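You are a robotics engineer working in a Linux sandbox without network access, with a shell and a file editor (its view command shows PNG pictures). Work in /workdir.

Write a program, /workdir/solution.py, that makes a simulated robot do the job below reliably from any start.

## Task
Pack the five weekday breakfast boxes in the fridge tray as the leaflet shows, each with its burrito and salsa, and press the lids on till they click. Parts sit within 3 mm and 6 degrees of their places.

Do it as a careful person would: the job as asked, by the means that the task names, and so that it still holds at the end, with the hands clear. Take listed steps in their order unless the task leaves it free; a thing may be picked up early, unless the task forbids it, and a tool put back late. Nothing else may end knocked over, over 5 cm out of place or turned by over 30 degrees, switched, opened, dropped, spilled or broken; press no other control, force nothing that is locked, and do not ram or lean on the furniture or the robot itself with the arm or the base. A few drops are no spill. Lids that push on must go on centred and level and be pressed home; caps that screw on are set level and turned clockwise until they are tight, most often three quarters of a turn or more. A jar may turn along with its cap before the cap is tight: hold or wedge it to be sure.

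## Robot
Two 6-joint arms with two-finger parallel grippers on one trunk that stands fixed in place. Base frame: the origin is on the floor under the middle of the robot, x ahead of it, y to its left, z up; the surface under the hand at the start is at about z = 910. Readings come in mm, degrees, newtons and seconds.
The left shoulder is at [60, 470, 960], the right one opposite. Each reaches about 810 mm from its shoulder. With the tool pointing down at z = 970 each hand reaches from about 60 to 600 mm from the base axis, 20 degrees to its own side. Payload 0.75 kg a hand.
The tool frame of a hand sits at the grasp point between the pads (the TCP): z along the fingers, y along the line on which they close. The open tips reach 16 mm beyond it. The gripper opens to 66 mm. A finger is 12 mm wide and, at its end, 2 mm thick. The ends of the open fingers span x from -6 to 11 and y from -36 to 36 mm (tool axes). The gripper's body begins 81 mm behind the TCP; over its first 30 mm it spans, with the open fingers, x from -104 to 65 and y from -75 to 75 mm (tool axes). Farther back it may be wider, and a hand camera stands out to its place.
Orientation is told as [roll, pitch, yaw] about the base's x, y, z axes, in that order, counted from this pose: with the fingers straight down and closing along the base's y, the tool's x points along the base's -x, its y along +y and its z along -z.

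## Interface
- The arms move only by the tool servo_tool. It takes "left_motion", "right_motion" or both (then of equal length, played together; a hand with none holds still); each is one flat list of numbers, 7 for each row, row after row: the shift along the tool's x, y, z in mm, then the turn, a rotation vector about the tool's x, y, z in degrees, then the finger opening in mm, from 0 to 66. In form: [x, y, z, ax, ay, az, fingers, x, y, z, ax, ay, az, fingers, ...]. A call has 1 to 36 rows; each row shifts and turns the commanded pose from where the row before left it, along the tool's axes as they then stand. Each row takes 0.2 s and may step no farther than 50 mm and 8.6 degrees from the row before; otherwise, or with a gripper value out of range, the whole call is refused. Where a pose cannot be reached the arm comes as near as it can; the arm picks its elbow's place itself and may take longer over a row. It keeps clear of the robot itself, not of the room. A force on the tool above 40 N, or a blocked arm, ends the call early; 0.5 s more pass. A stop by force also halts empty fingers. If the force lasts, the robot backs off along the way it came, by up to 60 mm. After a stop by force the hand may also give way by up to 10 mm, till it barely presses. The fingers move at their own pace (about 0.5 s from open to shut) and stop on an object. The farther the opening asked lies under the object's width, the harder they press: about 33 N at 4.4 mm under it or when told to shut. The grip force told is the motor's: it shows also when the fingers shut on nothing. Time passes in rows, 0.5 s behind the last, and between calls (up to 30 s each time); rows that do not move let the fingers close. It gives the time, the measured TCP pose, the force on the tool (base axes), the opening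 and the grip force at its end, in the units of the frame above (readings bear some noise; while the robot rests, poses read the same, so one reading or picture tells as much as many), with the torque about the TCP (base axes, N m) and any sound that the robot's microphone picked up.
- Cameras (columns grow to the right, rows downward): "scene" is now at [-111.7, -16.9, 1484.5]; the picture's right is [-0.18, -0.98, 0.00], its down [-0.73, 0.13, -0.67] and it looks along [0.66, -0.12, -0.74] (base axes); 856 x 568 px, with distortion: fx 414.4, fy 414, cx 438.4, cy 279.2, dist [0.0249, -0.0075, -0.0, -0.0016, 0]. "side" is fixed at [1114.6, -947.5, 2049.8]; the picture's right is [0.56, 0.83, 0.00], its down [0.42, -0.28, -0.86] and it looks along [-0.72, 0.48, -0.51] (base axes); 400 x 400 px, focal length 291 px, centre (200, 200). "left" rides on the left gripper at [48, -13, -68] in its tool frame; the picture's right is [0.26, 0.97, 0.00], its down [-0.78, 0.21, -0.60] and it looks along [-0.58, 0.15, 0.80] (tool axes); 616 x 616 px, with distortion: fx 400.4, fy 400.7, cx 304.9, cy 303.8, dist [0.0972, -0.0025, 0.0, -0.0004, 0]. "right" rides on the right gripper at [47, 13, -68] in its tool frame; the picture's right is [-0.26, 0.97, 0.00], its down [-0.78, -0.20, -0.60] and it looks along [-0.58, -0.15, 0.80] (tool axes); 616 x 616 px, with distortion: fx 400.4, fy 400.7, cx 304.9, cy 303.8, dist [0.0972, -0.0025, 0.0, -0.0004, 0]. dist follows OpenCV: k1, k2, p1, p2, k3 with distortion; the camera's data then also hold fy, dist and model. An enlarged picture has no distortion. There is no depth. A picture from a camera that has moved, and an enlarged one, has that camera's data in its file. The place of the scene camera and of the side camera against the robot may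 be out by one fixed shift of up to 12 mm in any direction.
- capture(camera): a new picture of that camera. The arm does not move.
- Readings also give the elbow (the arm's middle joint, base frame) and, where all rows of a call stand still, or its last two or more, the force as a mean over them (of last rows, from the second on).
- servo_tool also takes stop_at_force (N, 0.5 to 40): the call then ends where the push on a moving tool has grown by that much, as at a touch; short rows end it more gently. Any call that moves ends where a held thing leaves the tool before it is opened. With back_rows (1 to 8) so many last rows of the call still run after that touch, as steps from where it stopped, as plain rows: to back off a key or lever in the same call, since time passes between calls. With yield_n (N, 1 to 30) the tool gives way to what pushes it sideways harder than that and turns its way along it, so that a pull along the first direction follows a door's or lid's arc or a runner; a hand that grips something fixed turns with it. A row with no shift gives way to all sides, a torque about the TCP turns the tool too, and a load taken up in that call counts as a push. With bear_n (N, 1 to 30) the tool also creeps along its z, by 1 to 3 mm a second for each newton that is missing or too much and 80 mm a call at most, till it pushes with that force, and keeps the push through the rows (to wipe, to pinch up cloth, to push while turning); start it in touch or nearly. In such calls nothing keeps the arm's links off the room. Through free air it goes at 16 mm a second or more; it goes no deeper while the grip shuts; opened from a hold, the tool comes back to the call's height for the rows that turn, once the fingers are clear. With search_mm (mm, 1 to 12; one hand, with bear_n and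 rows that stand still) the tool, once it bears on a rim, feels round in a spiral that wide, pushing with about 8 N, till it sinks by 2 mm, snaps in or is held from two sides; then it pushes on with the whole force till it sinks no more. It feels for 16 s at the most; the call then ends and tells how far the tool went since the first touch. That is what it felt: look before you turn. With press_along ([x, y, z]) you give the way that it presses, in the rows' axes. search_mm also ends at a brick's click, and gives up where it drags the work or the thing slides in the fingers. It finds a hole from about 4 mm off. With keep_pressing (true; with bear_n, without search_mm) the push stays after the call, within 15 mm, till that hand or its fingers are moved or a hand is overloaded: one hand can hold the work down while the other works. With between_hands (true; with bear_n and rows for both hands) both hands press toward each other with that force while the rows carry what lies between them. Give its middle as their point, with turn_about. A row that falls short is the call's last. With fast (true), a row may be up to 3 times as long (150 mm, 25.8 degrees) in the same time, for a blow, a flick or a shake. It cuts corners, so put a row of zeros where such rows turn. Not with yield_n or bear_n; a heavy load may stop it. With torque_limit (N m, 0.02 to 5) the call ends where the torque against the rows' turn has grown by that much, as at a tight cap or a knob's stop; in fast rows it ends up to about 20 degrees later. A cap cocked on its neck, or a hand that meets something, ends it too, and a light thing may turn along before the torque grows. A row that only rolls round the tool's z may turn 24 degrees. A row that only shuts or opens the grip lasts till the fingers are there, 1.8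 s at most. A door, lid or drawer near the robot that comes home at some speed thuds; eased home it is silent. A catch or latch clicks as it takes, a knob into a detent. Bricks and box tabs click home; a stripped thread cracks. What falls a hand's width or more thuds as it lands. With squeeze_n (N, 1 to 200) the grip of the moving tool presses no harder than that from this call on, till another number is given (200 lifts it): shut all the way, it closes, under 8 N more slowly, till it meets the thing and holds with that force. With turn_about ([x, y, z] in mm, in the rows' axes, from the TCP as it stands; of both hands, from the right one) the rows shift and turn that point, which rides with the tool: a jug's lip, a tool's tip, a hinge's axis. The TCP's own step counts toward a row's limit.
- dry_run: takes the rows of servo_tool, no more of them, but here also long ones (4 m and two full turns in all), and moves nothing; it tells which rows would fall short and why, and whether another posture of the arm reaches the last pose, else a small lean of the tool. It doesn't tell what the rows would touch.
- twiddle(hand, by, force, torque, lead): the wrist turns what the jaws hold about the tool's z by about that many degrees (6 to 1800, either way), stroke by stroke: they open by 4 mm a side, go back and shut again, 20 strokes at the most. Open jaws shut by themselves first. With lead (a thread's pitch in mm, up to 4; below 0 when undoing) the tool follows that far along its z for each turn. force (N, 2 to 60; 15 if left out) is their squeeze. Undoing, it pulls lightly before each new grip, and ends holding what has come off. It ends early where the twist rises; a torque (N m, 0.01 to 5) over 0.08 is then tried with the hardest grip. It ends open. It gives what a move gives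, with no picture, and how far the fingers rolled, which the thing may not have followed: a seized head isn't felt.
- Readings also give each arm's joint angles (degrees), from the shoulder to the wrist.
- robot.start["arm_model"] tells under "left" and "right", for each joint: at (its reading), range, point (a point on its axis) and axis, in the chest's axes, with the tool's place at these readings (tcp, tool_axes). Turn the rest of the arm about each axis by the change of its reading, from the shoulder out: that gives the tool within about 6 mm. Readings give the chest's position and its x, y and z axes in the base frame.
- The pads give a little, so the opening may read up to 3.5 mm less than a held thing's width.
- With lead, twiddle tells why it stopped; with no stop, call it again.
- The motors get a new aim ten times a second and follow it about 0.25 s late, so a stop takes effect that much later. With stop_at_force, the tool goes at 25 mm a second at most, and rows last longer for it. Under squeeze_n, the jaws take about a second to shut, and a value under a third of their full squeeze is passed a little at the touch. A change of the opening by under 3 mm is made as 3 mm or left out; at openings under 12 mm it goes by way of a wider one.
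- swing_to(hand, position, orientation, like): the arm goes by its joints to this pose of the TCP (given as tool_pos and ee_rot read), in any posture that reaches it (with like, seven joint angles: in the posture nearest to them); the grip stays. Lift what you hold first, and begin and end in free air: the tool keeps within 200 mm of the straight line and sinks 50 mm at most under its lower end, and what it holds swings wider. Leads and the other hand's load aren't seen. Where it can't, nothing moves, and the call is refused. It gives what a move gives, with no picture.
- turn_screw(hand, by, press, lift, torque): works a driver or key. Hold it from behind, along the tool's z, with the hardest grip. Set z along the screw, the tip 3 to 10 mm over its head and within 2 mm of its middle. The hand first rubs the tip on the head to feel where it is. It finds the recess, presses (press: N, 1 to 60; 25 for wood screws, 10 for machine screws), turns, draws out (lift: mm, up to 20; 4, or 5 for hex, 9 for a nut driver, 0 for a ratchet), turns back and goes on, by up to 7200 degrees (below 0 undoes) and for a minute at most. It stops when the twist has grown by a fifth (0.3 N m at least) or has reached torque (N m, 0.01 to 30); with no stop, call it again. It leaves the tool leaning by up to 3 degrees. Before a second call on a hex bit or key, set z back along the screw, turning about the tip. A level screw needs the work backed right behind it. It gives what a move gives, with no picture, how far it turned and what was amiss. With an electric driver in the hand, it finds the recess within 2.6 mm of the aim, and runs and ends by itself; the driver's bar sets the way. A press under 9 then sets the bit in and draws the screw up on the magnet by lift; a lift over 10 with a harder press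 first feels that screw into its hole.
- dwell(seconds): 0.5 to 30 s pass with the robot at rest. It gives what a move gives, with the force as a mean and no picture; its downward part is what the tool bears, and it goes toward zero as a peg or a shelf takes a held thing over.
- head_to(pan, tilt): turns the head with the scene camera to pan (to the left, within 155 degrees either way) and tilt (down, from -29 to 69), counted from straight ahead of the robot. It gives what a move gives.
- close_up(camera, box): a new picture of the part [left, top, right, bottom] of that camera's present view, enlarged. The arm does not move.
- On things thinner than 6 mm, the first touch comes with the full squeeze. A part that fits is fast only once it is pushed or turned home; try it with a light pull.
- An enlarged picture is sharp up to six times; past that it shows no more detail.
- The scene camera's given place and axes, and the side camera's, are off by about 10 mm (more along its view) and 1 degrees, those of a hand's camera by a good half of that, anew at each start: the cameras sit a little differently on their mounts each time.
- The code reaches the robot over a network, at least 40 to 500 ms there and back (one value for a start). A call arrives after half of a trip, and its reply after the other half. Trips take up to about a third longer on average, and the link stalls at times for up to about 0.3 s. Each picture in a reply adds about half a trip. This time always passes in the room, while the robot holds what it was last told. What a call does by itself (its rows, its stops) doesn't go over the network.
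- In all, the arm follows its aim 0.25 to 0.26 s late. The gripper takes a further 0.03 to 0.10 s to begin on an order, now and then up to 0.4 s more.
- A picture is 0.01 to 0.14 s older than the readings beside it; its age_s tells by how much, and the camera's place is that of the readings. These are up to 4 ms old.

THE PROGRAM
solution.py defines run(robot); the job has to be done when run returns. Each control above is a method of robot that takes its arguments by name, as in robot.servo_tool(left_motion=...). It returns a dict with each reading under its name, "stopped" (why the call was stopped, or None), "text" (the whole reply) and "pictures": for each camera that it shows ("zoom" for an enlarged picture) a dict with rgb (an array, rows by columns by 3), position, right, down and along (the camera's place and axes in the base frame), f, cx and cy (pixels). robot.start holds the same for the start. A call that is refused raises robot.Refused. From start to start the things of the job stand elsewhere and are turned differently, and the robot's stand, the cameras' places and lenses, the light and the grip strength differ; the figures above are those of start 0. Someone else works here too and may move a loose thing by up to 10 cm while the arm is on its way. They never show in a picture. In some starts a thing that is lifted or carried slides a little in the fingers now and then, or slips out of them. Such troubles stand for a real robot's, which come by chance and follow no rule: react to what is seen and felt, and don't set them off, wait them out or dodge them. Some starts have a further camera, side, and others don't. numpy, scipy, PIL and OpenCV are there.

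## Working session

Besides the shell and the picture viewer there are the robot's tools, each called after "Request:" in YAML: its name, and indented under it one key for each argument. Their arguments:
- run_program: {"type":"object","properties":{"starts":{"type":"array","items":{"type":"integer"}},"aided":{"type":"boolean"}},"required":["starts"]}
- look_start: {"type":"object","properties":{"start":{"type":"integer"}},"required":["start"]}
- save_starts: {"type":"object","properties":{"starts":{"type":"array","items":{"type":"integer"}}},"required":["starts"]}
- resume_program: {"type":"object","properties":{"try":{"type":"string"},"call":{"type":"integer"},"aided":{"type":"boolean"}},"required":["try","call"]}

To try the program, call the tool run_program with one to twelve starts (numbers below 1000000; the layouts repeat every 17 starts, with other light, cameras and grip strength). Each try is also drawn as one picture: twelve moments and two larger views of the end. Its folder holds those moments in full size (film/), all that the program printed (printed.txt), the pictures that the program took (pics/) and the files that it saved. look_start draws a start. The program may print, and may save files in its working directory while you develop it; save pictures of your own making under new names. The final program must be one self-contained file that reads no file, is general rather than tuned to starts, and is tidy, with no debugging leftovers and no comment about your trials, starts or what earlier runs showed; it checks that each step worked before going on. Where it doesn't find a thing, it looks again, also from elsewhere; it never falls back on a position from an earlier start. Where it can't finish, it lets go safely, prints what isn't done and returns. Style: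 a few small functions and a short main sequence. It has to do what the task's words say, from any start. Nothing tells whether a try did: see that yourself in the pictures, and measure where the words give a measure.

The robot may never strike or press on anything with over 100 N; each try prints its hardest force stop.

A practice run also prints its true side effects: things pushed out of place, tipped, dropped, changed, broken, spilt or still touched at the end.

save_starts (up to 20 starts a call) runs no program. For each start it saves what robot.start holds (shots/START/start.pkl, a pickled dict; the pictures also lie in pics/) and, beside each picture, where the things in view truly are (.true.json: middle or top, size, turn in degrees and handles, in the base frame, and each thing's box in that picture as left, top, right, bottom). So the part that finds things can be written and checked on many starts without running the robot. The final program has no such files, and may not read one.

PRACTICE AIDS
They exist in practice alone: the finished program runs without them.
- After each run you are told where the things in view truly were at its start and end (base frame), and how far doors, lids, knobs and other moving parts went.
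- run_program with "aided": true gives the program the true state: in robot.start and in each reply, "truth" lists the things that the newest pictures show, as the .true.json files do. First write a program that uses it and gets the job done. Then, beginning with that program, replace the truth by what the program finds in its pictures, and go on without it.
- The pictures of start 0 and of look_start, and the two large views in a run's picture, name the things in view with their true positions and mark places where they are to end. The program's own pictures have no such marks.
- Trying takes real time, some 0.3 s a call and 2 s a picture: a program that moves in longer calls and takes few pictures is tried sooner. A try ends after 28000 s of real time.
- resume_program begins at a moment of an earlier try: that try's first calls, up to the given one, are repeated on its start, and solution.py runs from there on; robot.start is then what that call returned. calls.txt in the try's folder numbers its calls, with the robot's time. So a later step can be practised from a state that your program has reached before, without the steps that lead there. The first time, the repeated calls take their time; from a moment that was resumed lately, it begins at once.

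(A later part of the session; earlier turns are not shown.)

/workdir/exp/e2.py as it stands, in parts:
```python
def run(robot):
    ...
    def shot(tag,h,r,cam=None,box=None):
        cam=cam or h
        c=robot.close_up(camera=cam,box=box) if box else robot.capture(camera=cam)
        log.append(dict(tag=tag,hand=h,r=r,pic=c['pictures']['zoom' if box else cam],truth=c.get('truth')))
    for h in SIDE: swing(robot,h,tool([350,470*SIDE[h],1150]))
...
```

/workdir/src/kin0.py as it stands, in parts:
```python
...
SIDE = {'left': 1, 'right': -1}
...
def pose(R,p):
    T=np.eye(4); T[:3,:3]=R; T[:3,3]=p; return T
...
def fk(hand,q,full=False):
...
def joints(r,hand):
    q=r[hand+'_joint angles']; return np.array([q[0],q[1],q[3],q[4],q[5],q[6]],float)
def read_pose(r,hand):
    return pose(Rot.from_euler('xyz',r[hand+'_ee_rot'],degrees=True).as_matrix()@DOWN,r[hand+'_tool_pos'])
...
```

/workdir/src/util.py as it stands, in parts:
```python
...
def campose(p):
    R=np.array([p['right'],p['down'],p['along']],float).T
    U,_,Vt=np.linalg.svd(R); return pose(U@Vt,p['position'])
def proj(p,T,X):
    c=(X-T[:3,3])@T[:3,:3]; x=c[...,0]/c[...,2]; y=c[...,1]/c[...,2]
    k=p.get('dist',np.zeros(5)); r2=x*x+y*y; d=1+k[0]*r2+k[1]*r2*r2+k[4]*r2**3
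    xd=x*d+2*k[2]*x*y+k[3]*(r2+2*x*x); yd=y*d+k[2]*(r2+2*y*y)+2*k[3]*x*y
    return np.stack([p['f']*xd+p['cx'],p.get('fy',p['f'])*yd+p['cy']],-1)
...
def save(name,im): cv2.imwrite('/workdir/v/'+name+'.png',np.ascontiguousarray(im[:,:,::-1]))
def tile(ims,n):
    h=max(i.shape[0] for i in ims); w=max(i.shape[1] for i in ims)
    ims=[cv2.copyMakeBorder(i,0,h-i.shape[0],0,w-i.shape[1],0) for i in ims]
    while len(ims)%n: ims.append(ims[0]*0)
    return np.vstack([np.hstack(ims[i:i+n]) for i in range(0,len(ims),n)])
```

View /workdir/v/a.png

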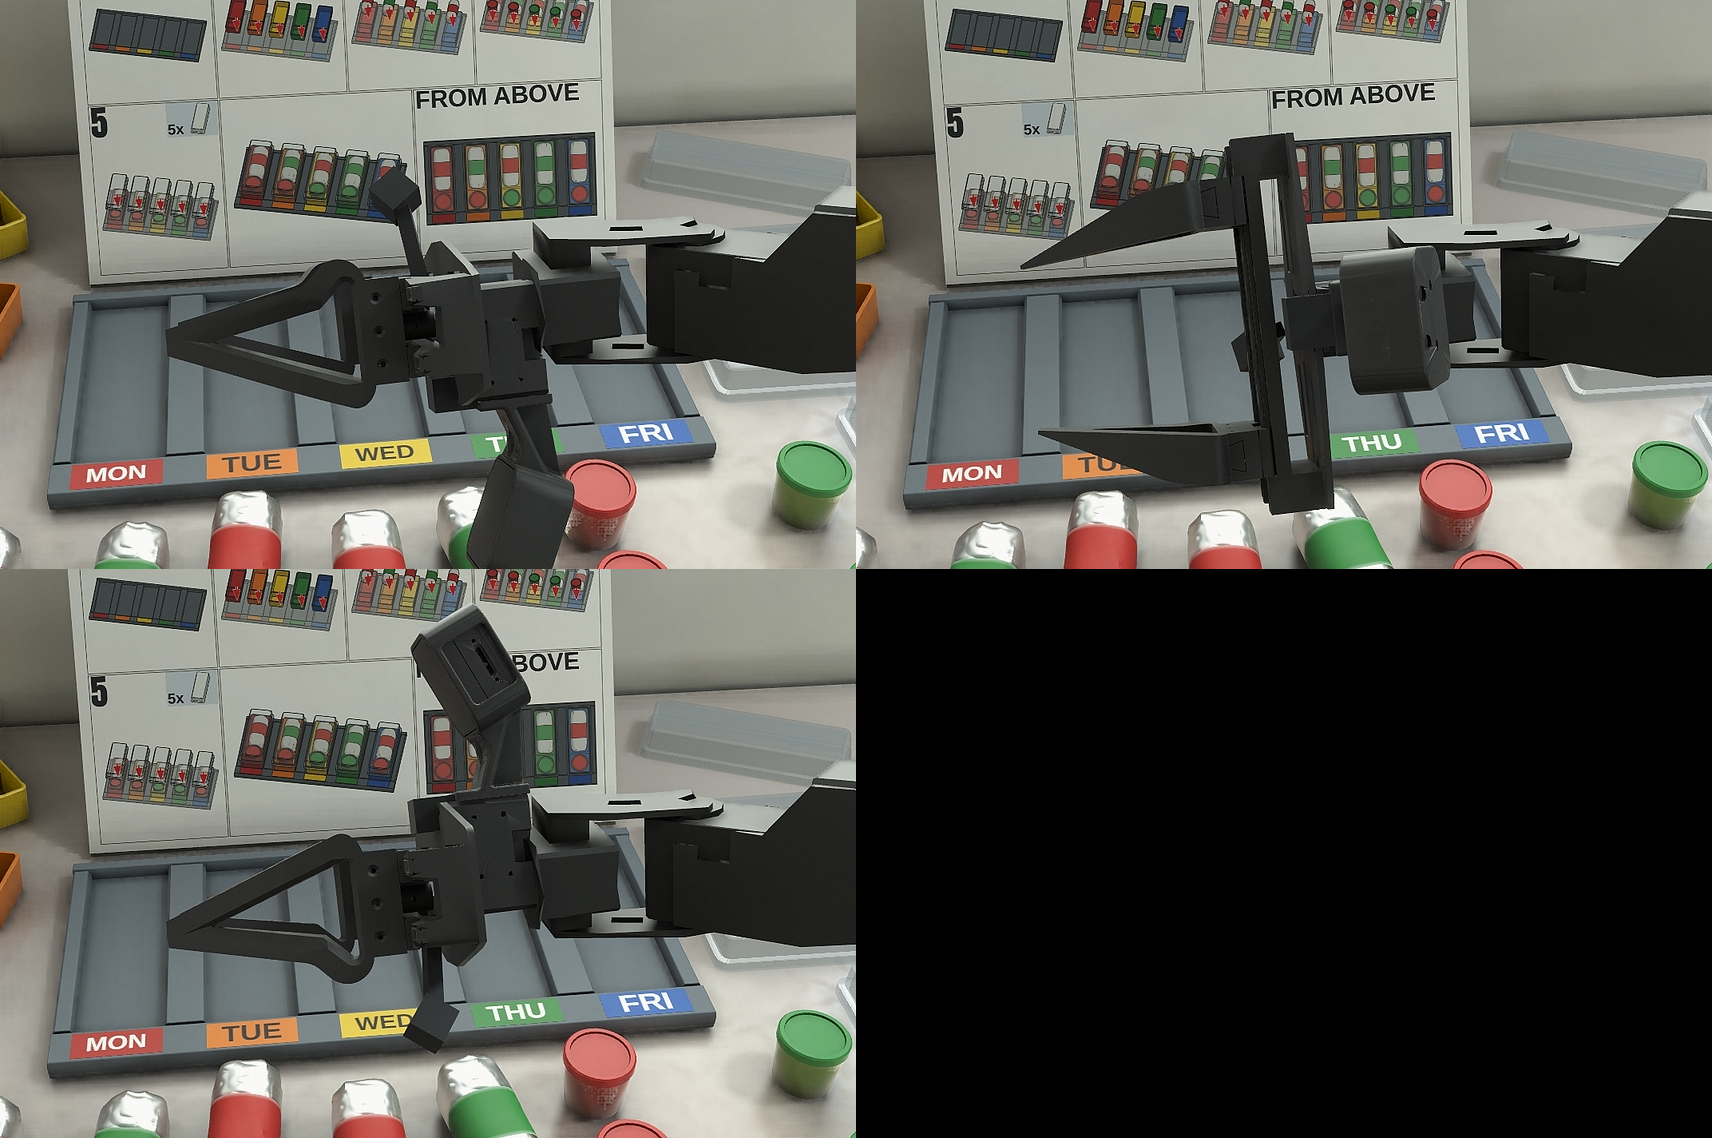

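View /workdir/v/b.png

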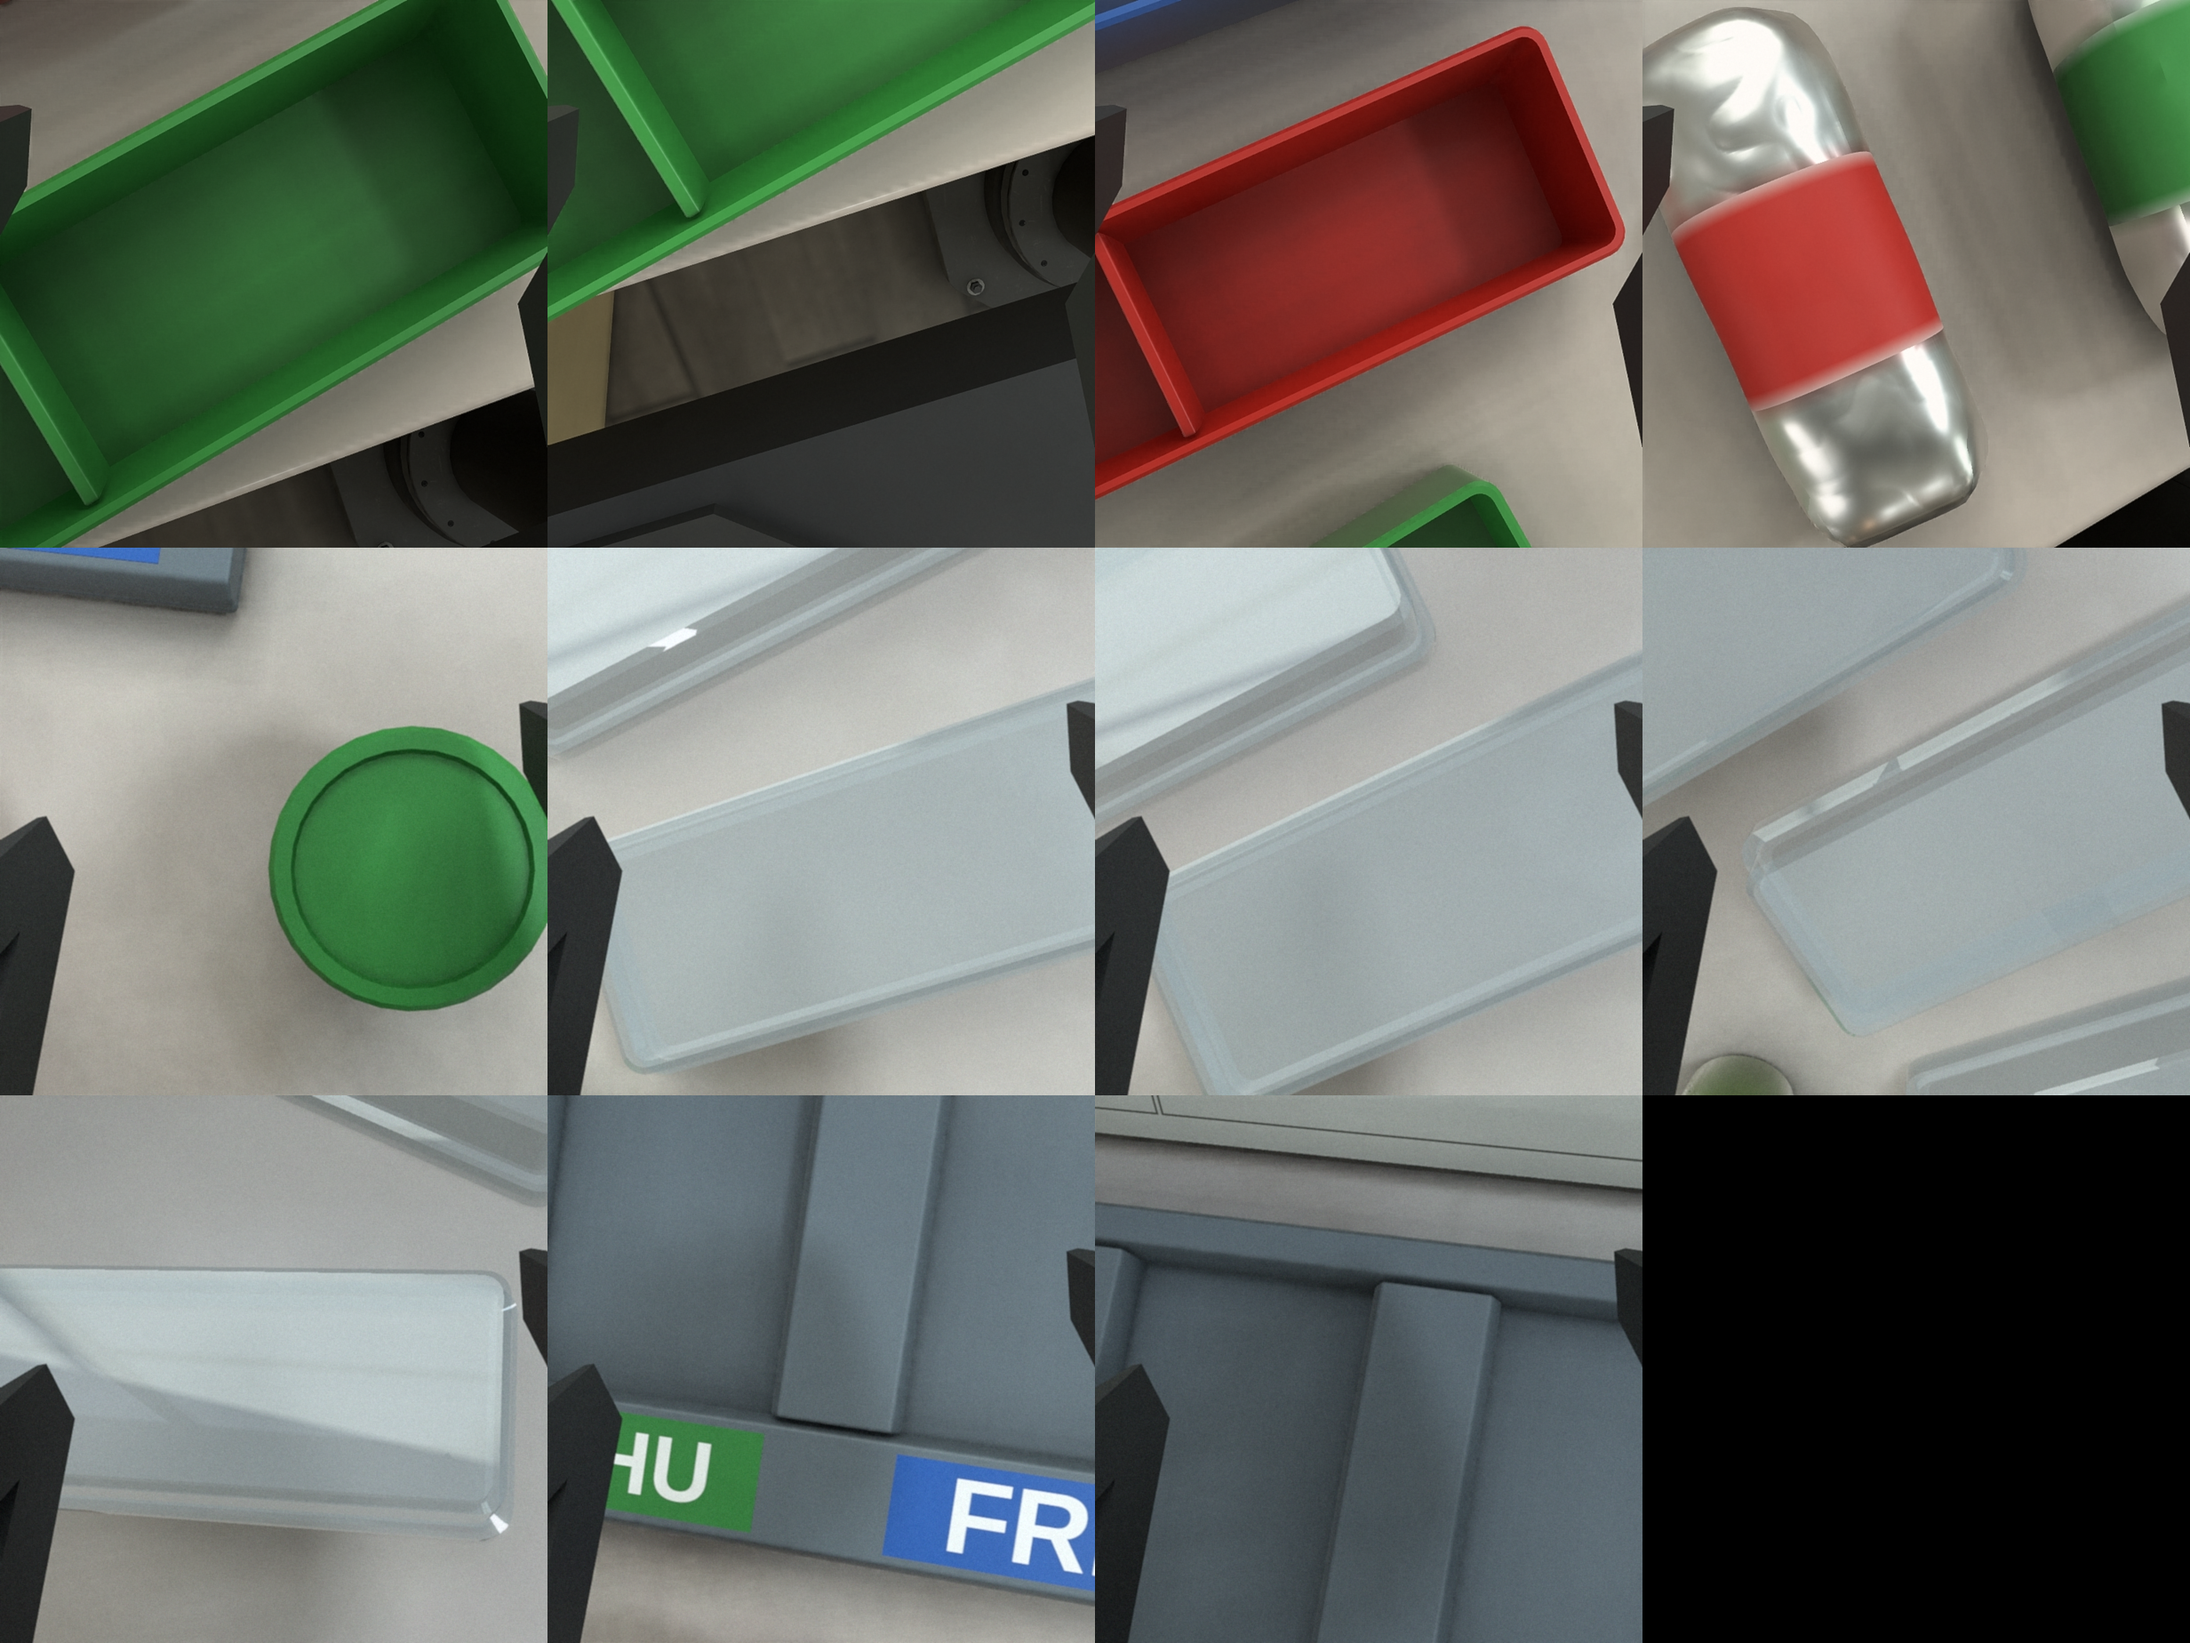

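```bash
cd /workdir
python3 -c "
exec(open('src/util.py').read())
L,S=pickle.load(open('runs/006_start2/log.pkl','rb'))
g=lambda im:(255*(im/255.)**0.55).astype(np.uint8)
save('c',tile([g(L[i]['pic']['rgb']) for i in (0,4,6,8,12,14)],3))
print([L[i]['r'][L[i]['hand']+'_opening'] for i in range(16)])
"
```

```text
[65.9, 65.9, 56.0, 44.0, 30.1, 15.0, 0.0, 0.0, 65.9, 65.9, 56.0, 44.0, 30.1, 15.0, 0.0, 0.0]
```

View /workdir/v/c.png

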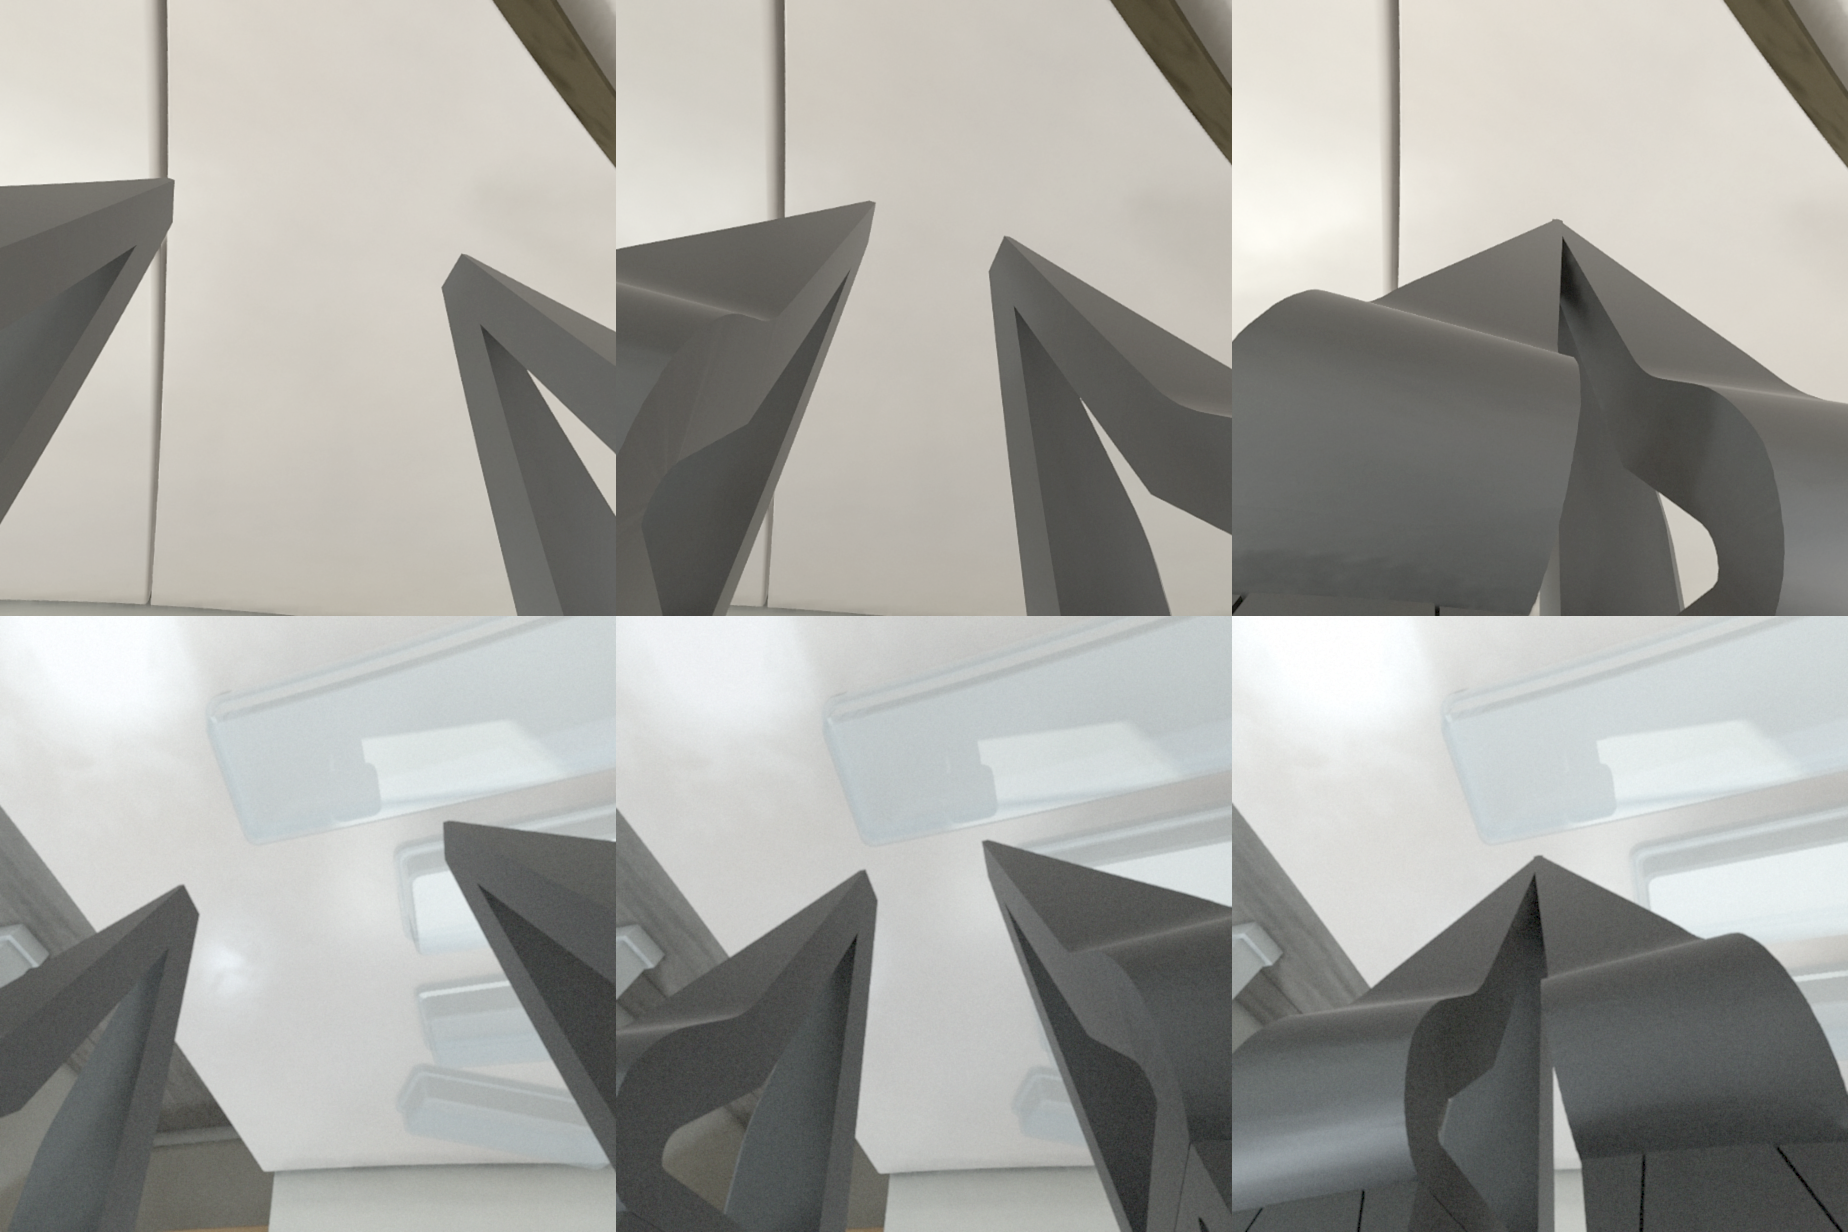

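```bash
cd /workdir; cat > src/edge0.py <<'EOF'
exec(open('/workdir/src/util.py').read())
from scipy.optimize import least_squares
HUE={'red':(1,-.5,-.5),'orange':(1,-.1,-.9),'yellow':(.55,.45,-1),'green':(-.5,1,-.5),'blue':(-.8,-.2,1),'bright':(.33,.33,.33),'dark':(-.33,-.33,-.33)}
COL=['red','orange','yellow','green','blue']
def seg(A,B,I,w,step=3.0,n=None):
    A,B,I=[np.array(x,float) for x in (A,B,I)]; L=np.linalg.norm(B-A); n=n or max(1,int(round(L/step)))
    t=(np.arange(n)+.5)/n
    return np.hstack([A+t[:,None]*(B-A),np.tile((B-A)/L,(n,1)),np.tile(I,(n,1)),np.tile(HUE[w],(n,1))])
def imgeom(p,T,E):
    P=E[:,:3]; uv=proj(p,T,P); t=proj(p,T,P+.1*E[:,3:6])-uv; t/=np.linalg.norm(t,axis=1)[:,None]+1e-12
    n=np.stack([t[:,1],-t[:,0]],1); i=proj(p,T,P+.1*E[:,6:9])-uv
    n*=-np.sign((n*i).sum(1))[:,None]
    c=(P-T[:3,3])@T[:3,:3]
    ok=(c[:,2]>10)&(np.hypot(c[:,0],c[:,1])<1.3*c[:,2])&(uv>4).all(1)&(uv<np.array(p['rgb'].shape[1::-1])-5).all(1)
    return uv,t,n,ok
def response(p,uv,t,n,w,R):
    if 'f32' not in p: p['f32']=cv2.GaussianBlur(p['rgb'].astype(np.float32),(0,0),.6)
    s=np.arange(-R-1,R+2); pr=0
    for k in (-2,0,2):
        q=(uv[:,None]+s[None,:,None]*n[:,None]+k*t[:,None]).astype(np.float32)
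        pr=pr+cv2.remap(p['f32'],q[...,0],q[...,1],cv2.INTER_LINEAR,borderMode=cv2.BORDER_REPLICATE)/3
    u=(pr*w[:,None]).sum(2); m=pr.mean(2)
    return (u[:,:-2]-u[:,2:])/(m.mean(1,keepdims=True)+15)
def peaks(r,sig,thr=.025):
    R=r.shape[1]//2; s=np.arange(-R,R+1)
    pk=np.zeros_like(r); c=r[:,1:-1]; pk[:,1:-1]=np.where((c>=r[:,:-2])&(c>r[:,2:])&(c>thr),c,0)
    k=(pk*np.exp(-.5*(s/sig)**2)).argmax(1); i=np.arange(len(r)); good=pk[i,k]>0; k=np.clip(k,1,2*R-1)
    a,b,c=r[i,k-1],r[i,k],r[i,k+1]
    return s[k]+np.clip(.5*(a-c)/np.minimum(a-2*b+c,-1e-6),-.5,.5),good,b
def twist(x): return pose(Rot.from_rotvec(np.radians(x[3:6])).as_matrix(),x[:3])
def draw(p,uv,col=(255,0,255),im=None):
    im=p['rgb'].copy() if im is None else im
    for u in uv: cv2.circle(im,(int(round(u[0]*8)),int(round(u[1]*8))),7,col,-1,cv2.LINE_AA,3)
    return im
EOF
cat > exp/fing.py <<'EOF'
exec(open('/workdir/src/edge0.py').read())
import os
L,S=pickle.load(open('runs/006_start2/log.pkl','rb'))
M={h:[] for h in SIDE}
for l in L+pickle.load(open('runs/005_start2/log.pkl','rb')):
    if l.get('tag')!='grip': M[l['hand']].append(np.linalg.inv(read_pose(l['r'],l['hand']))@campose(l['pic']))
MT={h:pose(Rot.from_matrix([m[:3,:3] for m in M[h]]).mean().as_matrix(),np.mean([m[:3,3] for m in M[h]],0)) for h in SIDE}
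for h in SIDE: print(h,np.round(MT[h],4).tolist(), np.std([m[:3,3] for m in M[h]],0), Rot.from_matrix(MT[h][:3,:3]).as_euler('zyx',degrees=True))
pickle.dump(MT,open('exp/mount.pkl','wb'))
pics=[]
for i in (0,2,3,4,8,10,11,12): pics.append((L[i]['hand'],2,L[i]['r'][L[i]['hand']+'_opening'],L[i]['pic']))
for i in sorted(int(x) for x in os.listdir('shots')):
    s=pickle.load(open(f'shots/{i}/start.pkl','rb'))
    if i!=2:
        for h in SIDE: pics.append((h,i,66.,s['pictures'][h]))
def fedges(m,o):
    ax,ay,az,bx,bz,t,cx,cy,dx,dy=m; E=[]
    for s in (1,-1):
        f=lambda x,y,z:[x,s*(o/2+y),z]
        A,B,A2,C,D=f(ax,ay,az),f(bx,ay,bz),f(ax,ay+t,az),f(cx,cy,-15),f(dx,dy,-40)
        E+=[seg(A,B,[0,0,-1],'dark',n=6),seg(A2,C,[0,-s,0],'dark',n=16),seg(B,D,[1,0,0],'dark',n=20)]
    return np.vstack(E)
m=np.array([5,.3,16,-5,16,1,19,12,-24,2.])
keys=sorted({(h,i) for h,i,o,p in pics}); X={k:np.zeros(6) for k in keys}
def coarse(h,i,o,p):
    g=cv2.GaussianBlur(np.log(p['rgb'].astype(np.float32).mean(2)+10),(0,0),2.5)
    gx,gy=cv2.Sobel(g,-1,1,0)/8,cv2.Sobel(g,-1,0,1)/8; E=fedges(m,o); best=(-9,0)
    for dz in (-6,-3,0,3,6):
      for dy in np.arange(-10,10.1,1):
        for dx in np.arange(-10,10.1,1):
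            uv,t,n,ok=imgeom(p,MT[h]@twist([dx,dy,dz,0,0,0]),E); q=np.clip(np.round(uv).astype(int),0,615)
            sc=(np.clip(gx[q[:,1],q[:,0]]*n[:,0]+gy[q[:,1],q[:,0]]*n[:,1],0,.1)*ok).sum()
            if sc>best[0]: best=(sc,[dx,dy,dz,0,0,0.])
    return np.array(best[1])
def fit(pics,rounds):
    global m
    ks=sorted({(h,i) for h,i,o,p in pics})
    for R in rounds:
        obs=[]
        for h,i,o,p in pics:
            E=fedges(m,o); uv,t,n,ok=imgeom(p,MT[h]@twist(X[h,i]),E)
            s,g,b=peaks(response(p,uv,t,n,E[:,9:],R),R/1.5,.08); g&=ok
            obs.append((g,(uv+s[:,None]*n)[g],n[g]))
        def res(v):
            out=[]; cache={}
            for (h,i,o,p),(g,q,n) in zip(pics,obs):
                k=ks.index((h,i))
                if o not in cache: cache[o]=fedges(v[:10],o)
                out.append(((proj(p,MT[h]@twist(v[10+6*k:16+6*k]),cache[o][g,:3])-q)*n).sum(1)/.5)
            out.append((v[10:].reshape(-1,6)/[3.5,3.5,3.5,.35,.35,.35]).ravel()*.5); out.append([(v[2]-16)*.5,(v[0]+v[3])*.5])
            return np.concatenate(out)
        r=least_squares(res,np.concatenate([m]+[X[k] for k in ks]),loss='cauchy',f_scale=max(1.5,R/2),max_nfev=12)
        m=r.x[:10]
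        for j,k in enumerate(ks): X[k]=r.x[10+6*j:16+6*j]
        print(R,m,np.median(np.abs(r.fun)))
for h,i,o,p in pics[:8]:
    if o>60: X[h,i]=coarse(h,i,o,p)
fit(pics[:8],(25,15,8,4,3))
print(X['left',2],X['right',2])
ims=[draw(p,imgeom(p,MT[h]@twist(X[h,i]),fedges(m,o))[0]) for h,i,o,p in pics[:8]]
save('a',tile([ims[0],ims[3],ims[4]],3))
for h,i,o,p in pics[8:]: X[h,i]=coarse(h,i,o,p)
fit(pics,(8,4,3))
A=np.array([X[k] for k in keys]); print(A.mean(0),A.std(0),np.abs(A).max(0)); print(X['left',2],X['right',2]); print(np.sort(np.linalg.norm(A[:,:3],axis=1)))
pickle.dump((m,X),open('exp/fing.pkl','wb'))
EOF
time python3 exp/fing.py
```

```text
left [[0.2566, -0.7758, -0.5764, 47.412], [0.9665, 0.2061, 0.1529, -12.6561], [0.0001, -0.5964, 0.8027, -67.4822], [0.0, 0.0, 0.0, 1.0]] [0.49 0.65 0.26] [ 71.7  -35.2  -10.79]
right [[-0.255, -0.776, -0.5769, 47.6734], [0.9669, -0.2045, -0.1524, 12.5142], [0.0003, -0.5967, 0.8025, -68.242], [0.0, 0.0, 0.0, 1.0]] [0.46 0.37 0.25] [108.19 -35.23  10.75]
25 [  4.91  -0.05   7.06  -4.3    7.55  68.94  15.26  69.4  -22.2    4.99] 0.8868720723910384
15 [  4.85  -0.2   15.73  -4.39  15.79  54.   -18.47  67.85 -25.03   5.57] 0.168972640381563
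8 [ -4.71  -0.19  16.42   4.18  16.19  73.91 -18.29  76.42 -16.72   5.54] 0.13397397272771117
4 [  5.38  -0.14  14.53  -5.23  28.19  45.44 -12.67  60.45 -30.57   6.76] 0.14968026851738947
3 [  2.23  -0.24  15.93  -2.26  19.6   56.27  -4.76  52.53 -24.58   5.9 ] 0.14331857558306438
[-1.65  0.13  4.83 -0.34 -0.49 -0.4 ] [-0.66 -1.66 -4.15  0.36 -0.69 -0.28]
8 [  2.95  -0.1   16.84  -2.97  18.69  56.25  -4.64  52.64 -24.12   5.71] 0.4189919936503479
4 [  2.95  -0.19  17.54  -3.01  17.79  56.01  -4.41  52.85 -24.05   5.69] 0.1536129811888498
3 [  3.05  -0.19  17.6   -3.03  17.65  56.1   -4.36  52.9  -24.03   5.68] 0.1316944924517444
[-0.23  1.08  0.27 -0.03  0.06  0.07] [3.54 3.93 4.39 0.32 0.24 0.31] [ 7.58 10.52  7.92  0.85  1.05  0.7 ]
[-1.61  0.99  3.81 -0.68 -0.6  -0.47] [-0.66 -1.01 -4.99  0.01 -0.61 -0.18]
[ 1.38  2.78  2.84  3.42  3.58  3.7   3.72  3.75  3.82  4.07  4.12  4.25  4.35  4.44  4.48  4.66  4.73  4.81  4.91  4.98  5.13  5.51  5.76  5.77  5.8   5.81  5.9   5.91  5.94  6.04  6.04  6.06  6.11
  6.15  6.31  6.32  6.41  6.45  6.55  6.66  6.7   6.84  7.04  7.13  7.16  7.18  7.19  7.31  7.45  7.51  7.74  7.74  7.89  7.9   7.98  8.01  8.14  8.32  8.33  8.58  8.72  9.05  9.45  9.48  9.54  9.66
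  9.71  9.83 10.05 10.33 10.39 10.5  10.75 11.07]
real	2m11.680s
user	2m17.910s
sys	0m1.361s
```

View /workdir/v/a.png

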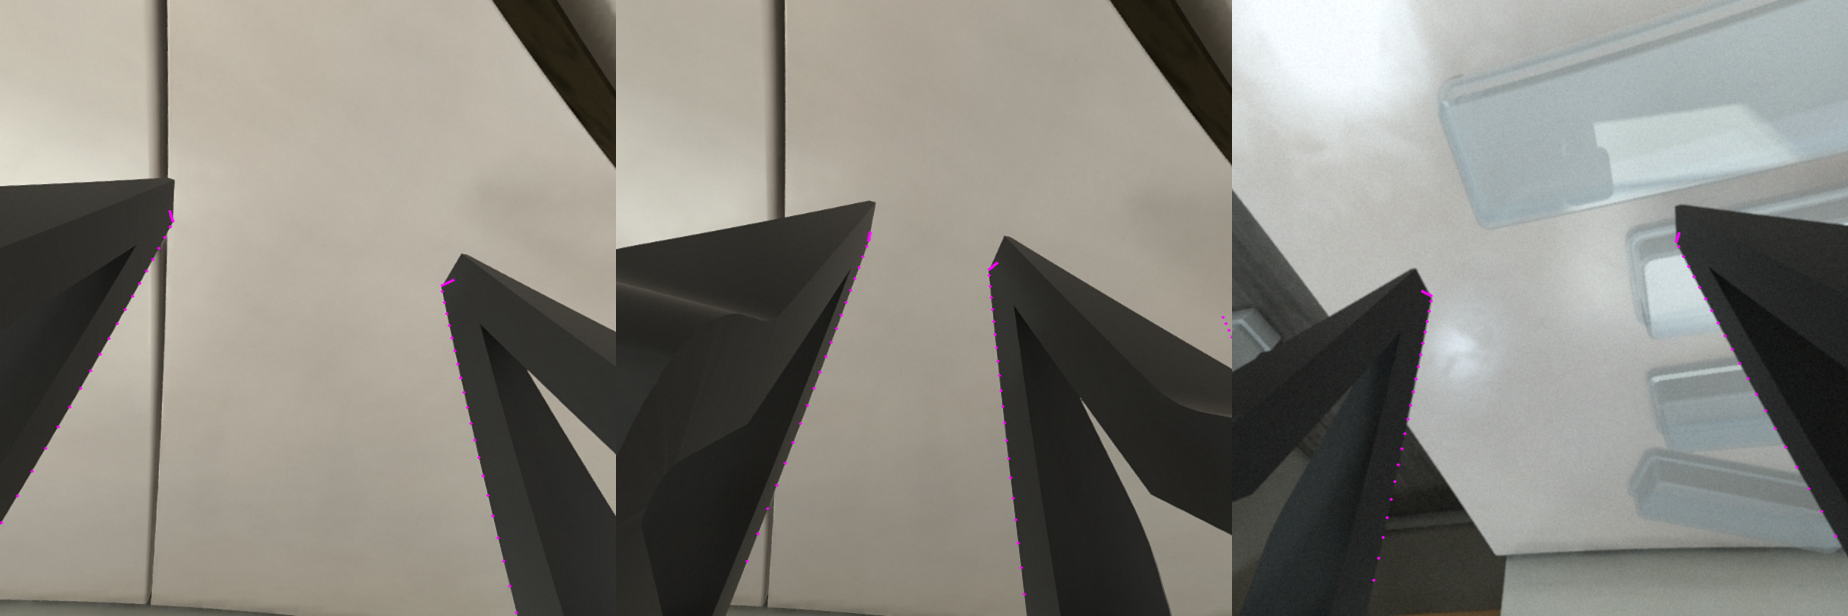

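```bash
cd /workdir; sed -i "s/E+=\[seg(A,B,\[0,0,-1\],'dark',n=6),seg(A2,C,\[0,-s,0\],'dark',n=16),seg(B,D,\[1,0,0\],'dark',n=20)\]/E+=[seg(A,B,[0,s,0],'dark',n=6),seg(A2,C,[-1,0,0],'dark',n=16),seg(B,D,[0,s,0],'dark',n=20)]/; s/^m=np.array.*/m=np.array([6,-.2,16,-6,16,1,19,14,-25,5.7])/; s/np.arange(-10,10.1,1)/np.arange(-10.5,10.6,1.5)/g" exp/fing.py; time python3 exp/fing.py; python3 -c "
exec(open('src/util.py').read())
MT=pickle.load(open('exp/mount.pkl','rb'))
for st in (2,3,8):
  L=pickle.load(open(f'runs/005_start{st}/log.pkl','rb'))
  for h in SIDE:
    D=[]
    for l in L:
      if l['hand']!=h: continue
      A=fk(h,joints(l['r'],h)); B=read_pose(l['r'],h); C=campose(l['pic'])@np.linalg.inv(MT[h])
      f=lambda U,V: [*(U[:3,3]-V[:3,3]),*Rot.from_matrix(U[:3,:3]@V[:3,:3].T).as_rotvec(degrees=True)]
      D.append(f(A,B)+f(C,B)+f(A,C))
    print(st,h,np.mean(D,0),'\n      ',np.std(D,0))
"
```

```text
left [[0.2566, -0.7758, -0.5764, 47.412], [0.9665, 0.2061, 0.1529, -12.6561], [0.0001, -0.5964, 0.8027, -67.4822], [0.0, 0.0, 0.0, 1.0]] [0.49 0.65 0.26] [ 71.7  -35.2  -10.79]
right [[-0.255, -0.776, -0.5769, 47.6734], [0.9669, -0.2045, -0.1524, 12.5142], [0.0003, -0.5967, 0.8025, -68.242], [0.0, 0.0, 0.0, 1.0]] [0.46 0.37 0.25] [108.19 -35.23  10.75]
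25 [  5.05   0.     9.03  -4.91   7.13   4.06   7.06  16.82 -22.14   4.49] 0.4771511254688092
15 [  5.07  -0.17  13.8   -4.9   13.63   1.85  10.02  15.31 -24.66   5.21] 0.19826191274274674
8 [  4.95  -0.18  16.19  -4.79  16.25   2.1   11.06  15.63 -25.43   5.48] 0.17012287188275454
4 [  4.95  -0.19  16.31  -4.79  16.37   2.15  11.14  15.61 -25.54   5.53] 0.157262364817149
3 [  4.94  -0.19  16.29  -4.78  16.35   2.14  11.13  15.6  -25.55   5.54] 0.15594359380831574
[-2.26  3.49  3.82 -0.5  -0.49 -0.48] [ 0.    1.69 -4.95  0.38 -0.74 -0.2 ]
8 [  4.86  -0.14  16.24  -4.91  16.25   2.49  11.19  15.84 -25.07   5.41] 0.6175451073744866
4 [  4.86  -0.15  16.21  -4.89  16.26   2.46  11.2   15.78 -25.01   5.41] 0.2747672112478458
3 [  4.97  -0.17  16.15  -4.81  16.18   2.34  11.34  15.52 -25.04   5.47] 0.14473203564123194
[-0.21  2.96  0.58 -0.03  0.09  0.05] [3.56 3.27 4.51 0.35 0.38 0.32] [7.75 9.42 9.12 0.98 1.34 0.72]
[-2.09  3.18  3.58 -0.71 -0.58 -0.51] [-0.18  1.38 -5.18  0.21 -0.65 -0.18]
[ 1.97  2.37  2.94  3.01  3.26  3.41  3.51  3.69  3.85  3.9   4.06  4.14  4.16  4.27  4.57  4.74  4.9   4.99  5.23  5.25  5.27  5.36  5.37  5.48  5.64  5.8   5.8   5.8   5.95  6.35  6.39  6.66  6.79
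  6.8   6.83  6.88  6.92  7.02  7.26  7.42  7.75  7.85  7.92  7.97  8.01  8.07  8.08  8.17  8.18  8.28  8.31  8.35  8.35  8.44  8.61  8.74  8.75  8.77  8.78  9.03  9.22  9.31  9.36  9.43  9.51  9.63
  9.93  9.96 10.1  10.12 10.23 10.6  11.16 11.3 ]
2 left [ 0.18 -0.34 -0.16  0.02 -0.01 -0.04 -0.02  0.63 -0.2  -0.07 -0.03 -0.01  0.21 -0.97  0.04  0.09  0.02 -0.03] 
       [0.2  0.26 0.32 0.05 0.06 0.04 0.26 0.36 0.3  0.05 0.05 0.08 0.31 0.33 0.41 0.06 0.08 0.07]
2 right [ 0.3   0.19  0.   -0.03 -0.01  0.04  0.33 -0.15  0.11 -0.06  0.   -0.03 -0.03  0.35 -0.11  0.03 -0.01  0.07] 
       [0.24 0.27 0.3  0.05 0.06 0.05 0.25 0.25 0.25 0.08 0.07 0.1  0.38 0.42 0.41 0.09 0.09 0.1 ]
3 left [ 0.17 -0.35 -0.11  0.03 -0.01 -0.03 -0.41  0.54 -0.12  0.04  0.03  0.03  0.59 -0.89  0.02 -0.01 -0.04 -0.05] 
       [0.2  0.14 0.36 0.06 0.08 0.05 0.37 0.51 0.4  0.11 0.1  0.09 0.37 0.52 0.54 0.11 0.14 0.1 ]
3 right [ 0.27  0.29  0.07 -0.01 -0.02  0.03  0.17  0.32  0.06  0.1   0.08 -0.02  0.11 -0.02  0.01 -0.11 -0.09  0.05] 
       [0.2  0.22 0.3  0.06 0.07 0.06 0.46 0.52 0.41 0.11 0.11 0.1  0.53 0.51 0.51 0.13 0.12 0.12]
8 left [ 0.13 -0.35 -0.14  0.02 -0.01 -0.05 -0.67  0.16 -0.24 -0.01 -0.02 -0.03  0.8  -0.51  0.1   0.03  0.02 -0.02] 
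       [0.25 0.23 0.36 0.05 0.07 0.04 0.27 0.25 0.2  0.05 0.04 0.05 0.31 0.27 0.36 0.06 0.08 0.06]
8 right [ 0.24  0.38  0.01 -0.   -0.    0.06  0.31  0.22  0.16  0.01  0.01 -0.04 -0.07  0.15 -0.15 -0.01 -0.01  0.09] 
       [0.27 0.23 0.33 0.04 0.06 0.06 0.23 0.3  0.19 0.06 0.04 0.06 0.31 0.27 0.39 0.08 0.06 0.06]
real	2m9.659s
user	2m15.412s
sys	0m1.342s
```

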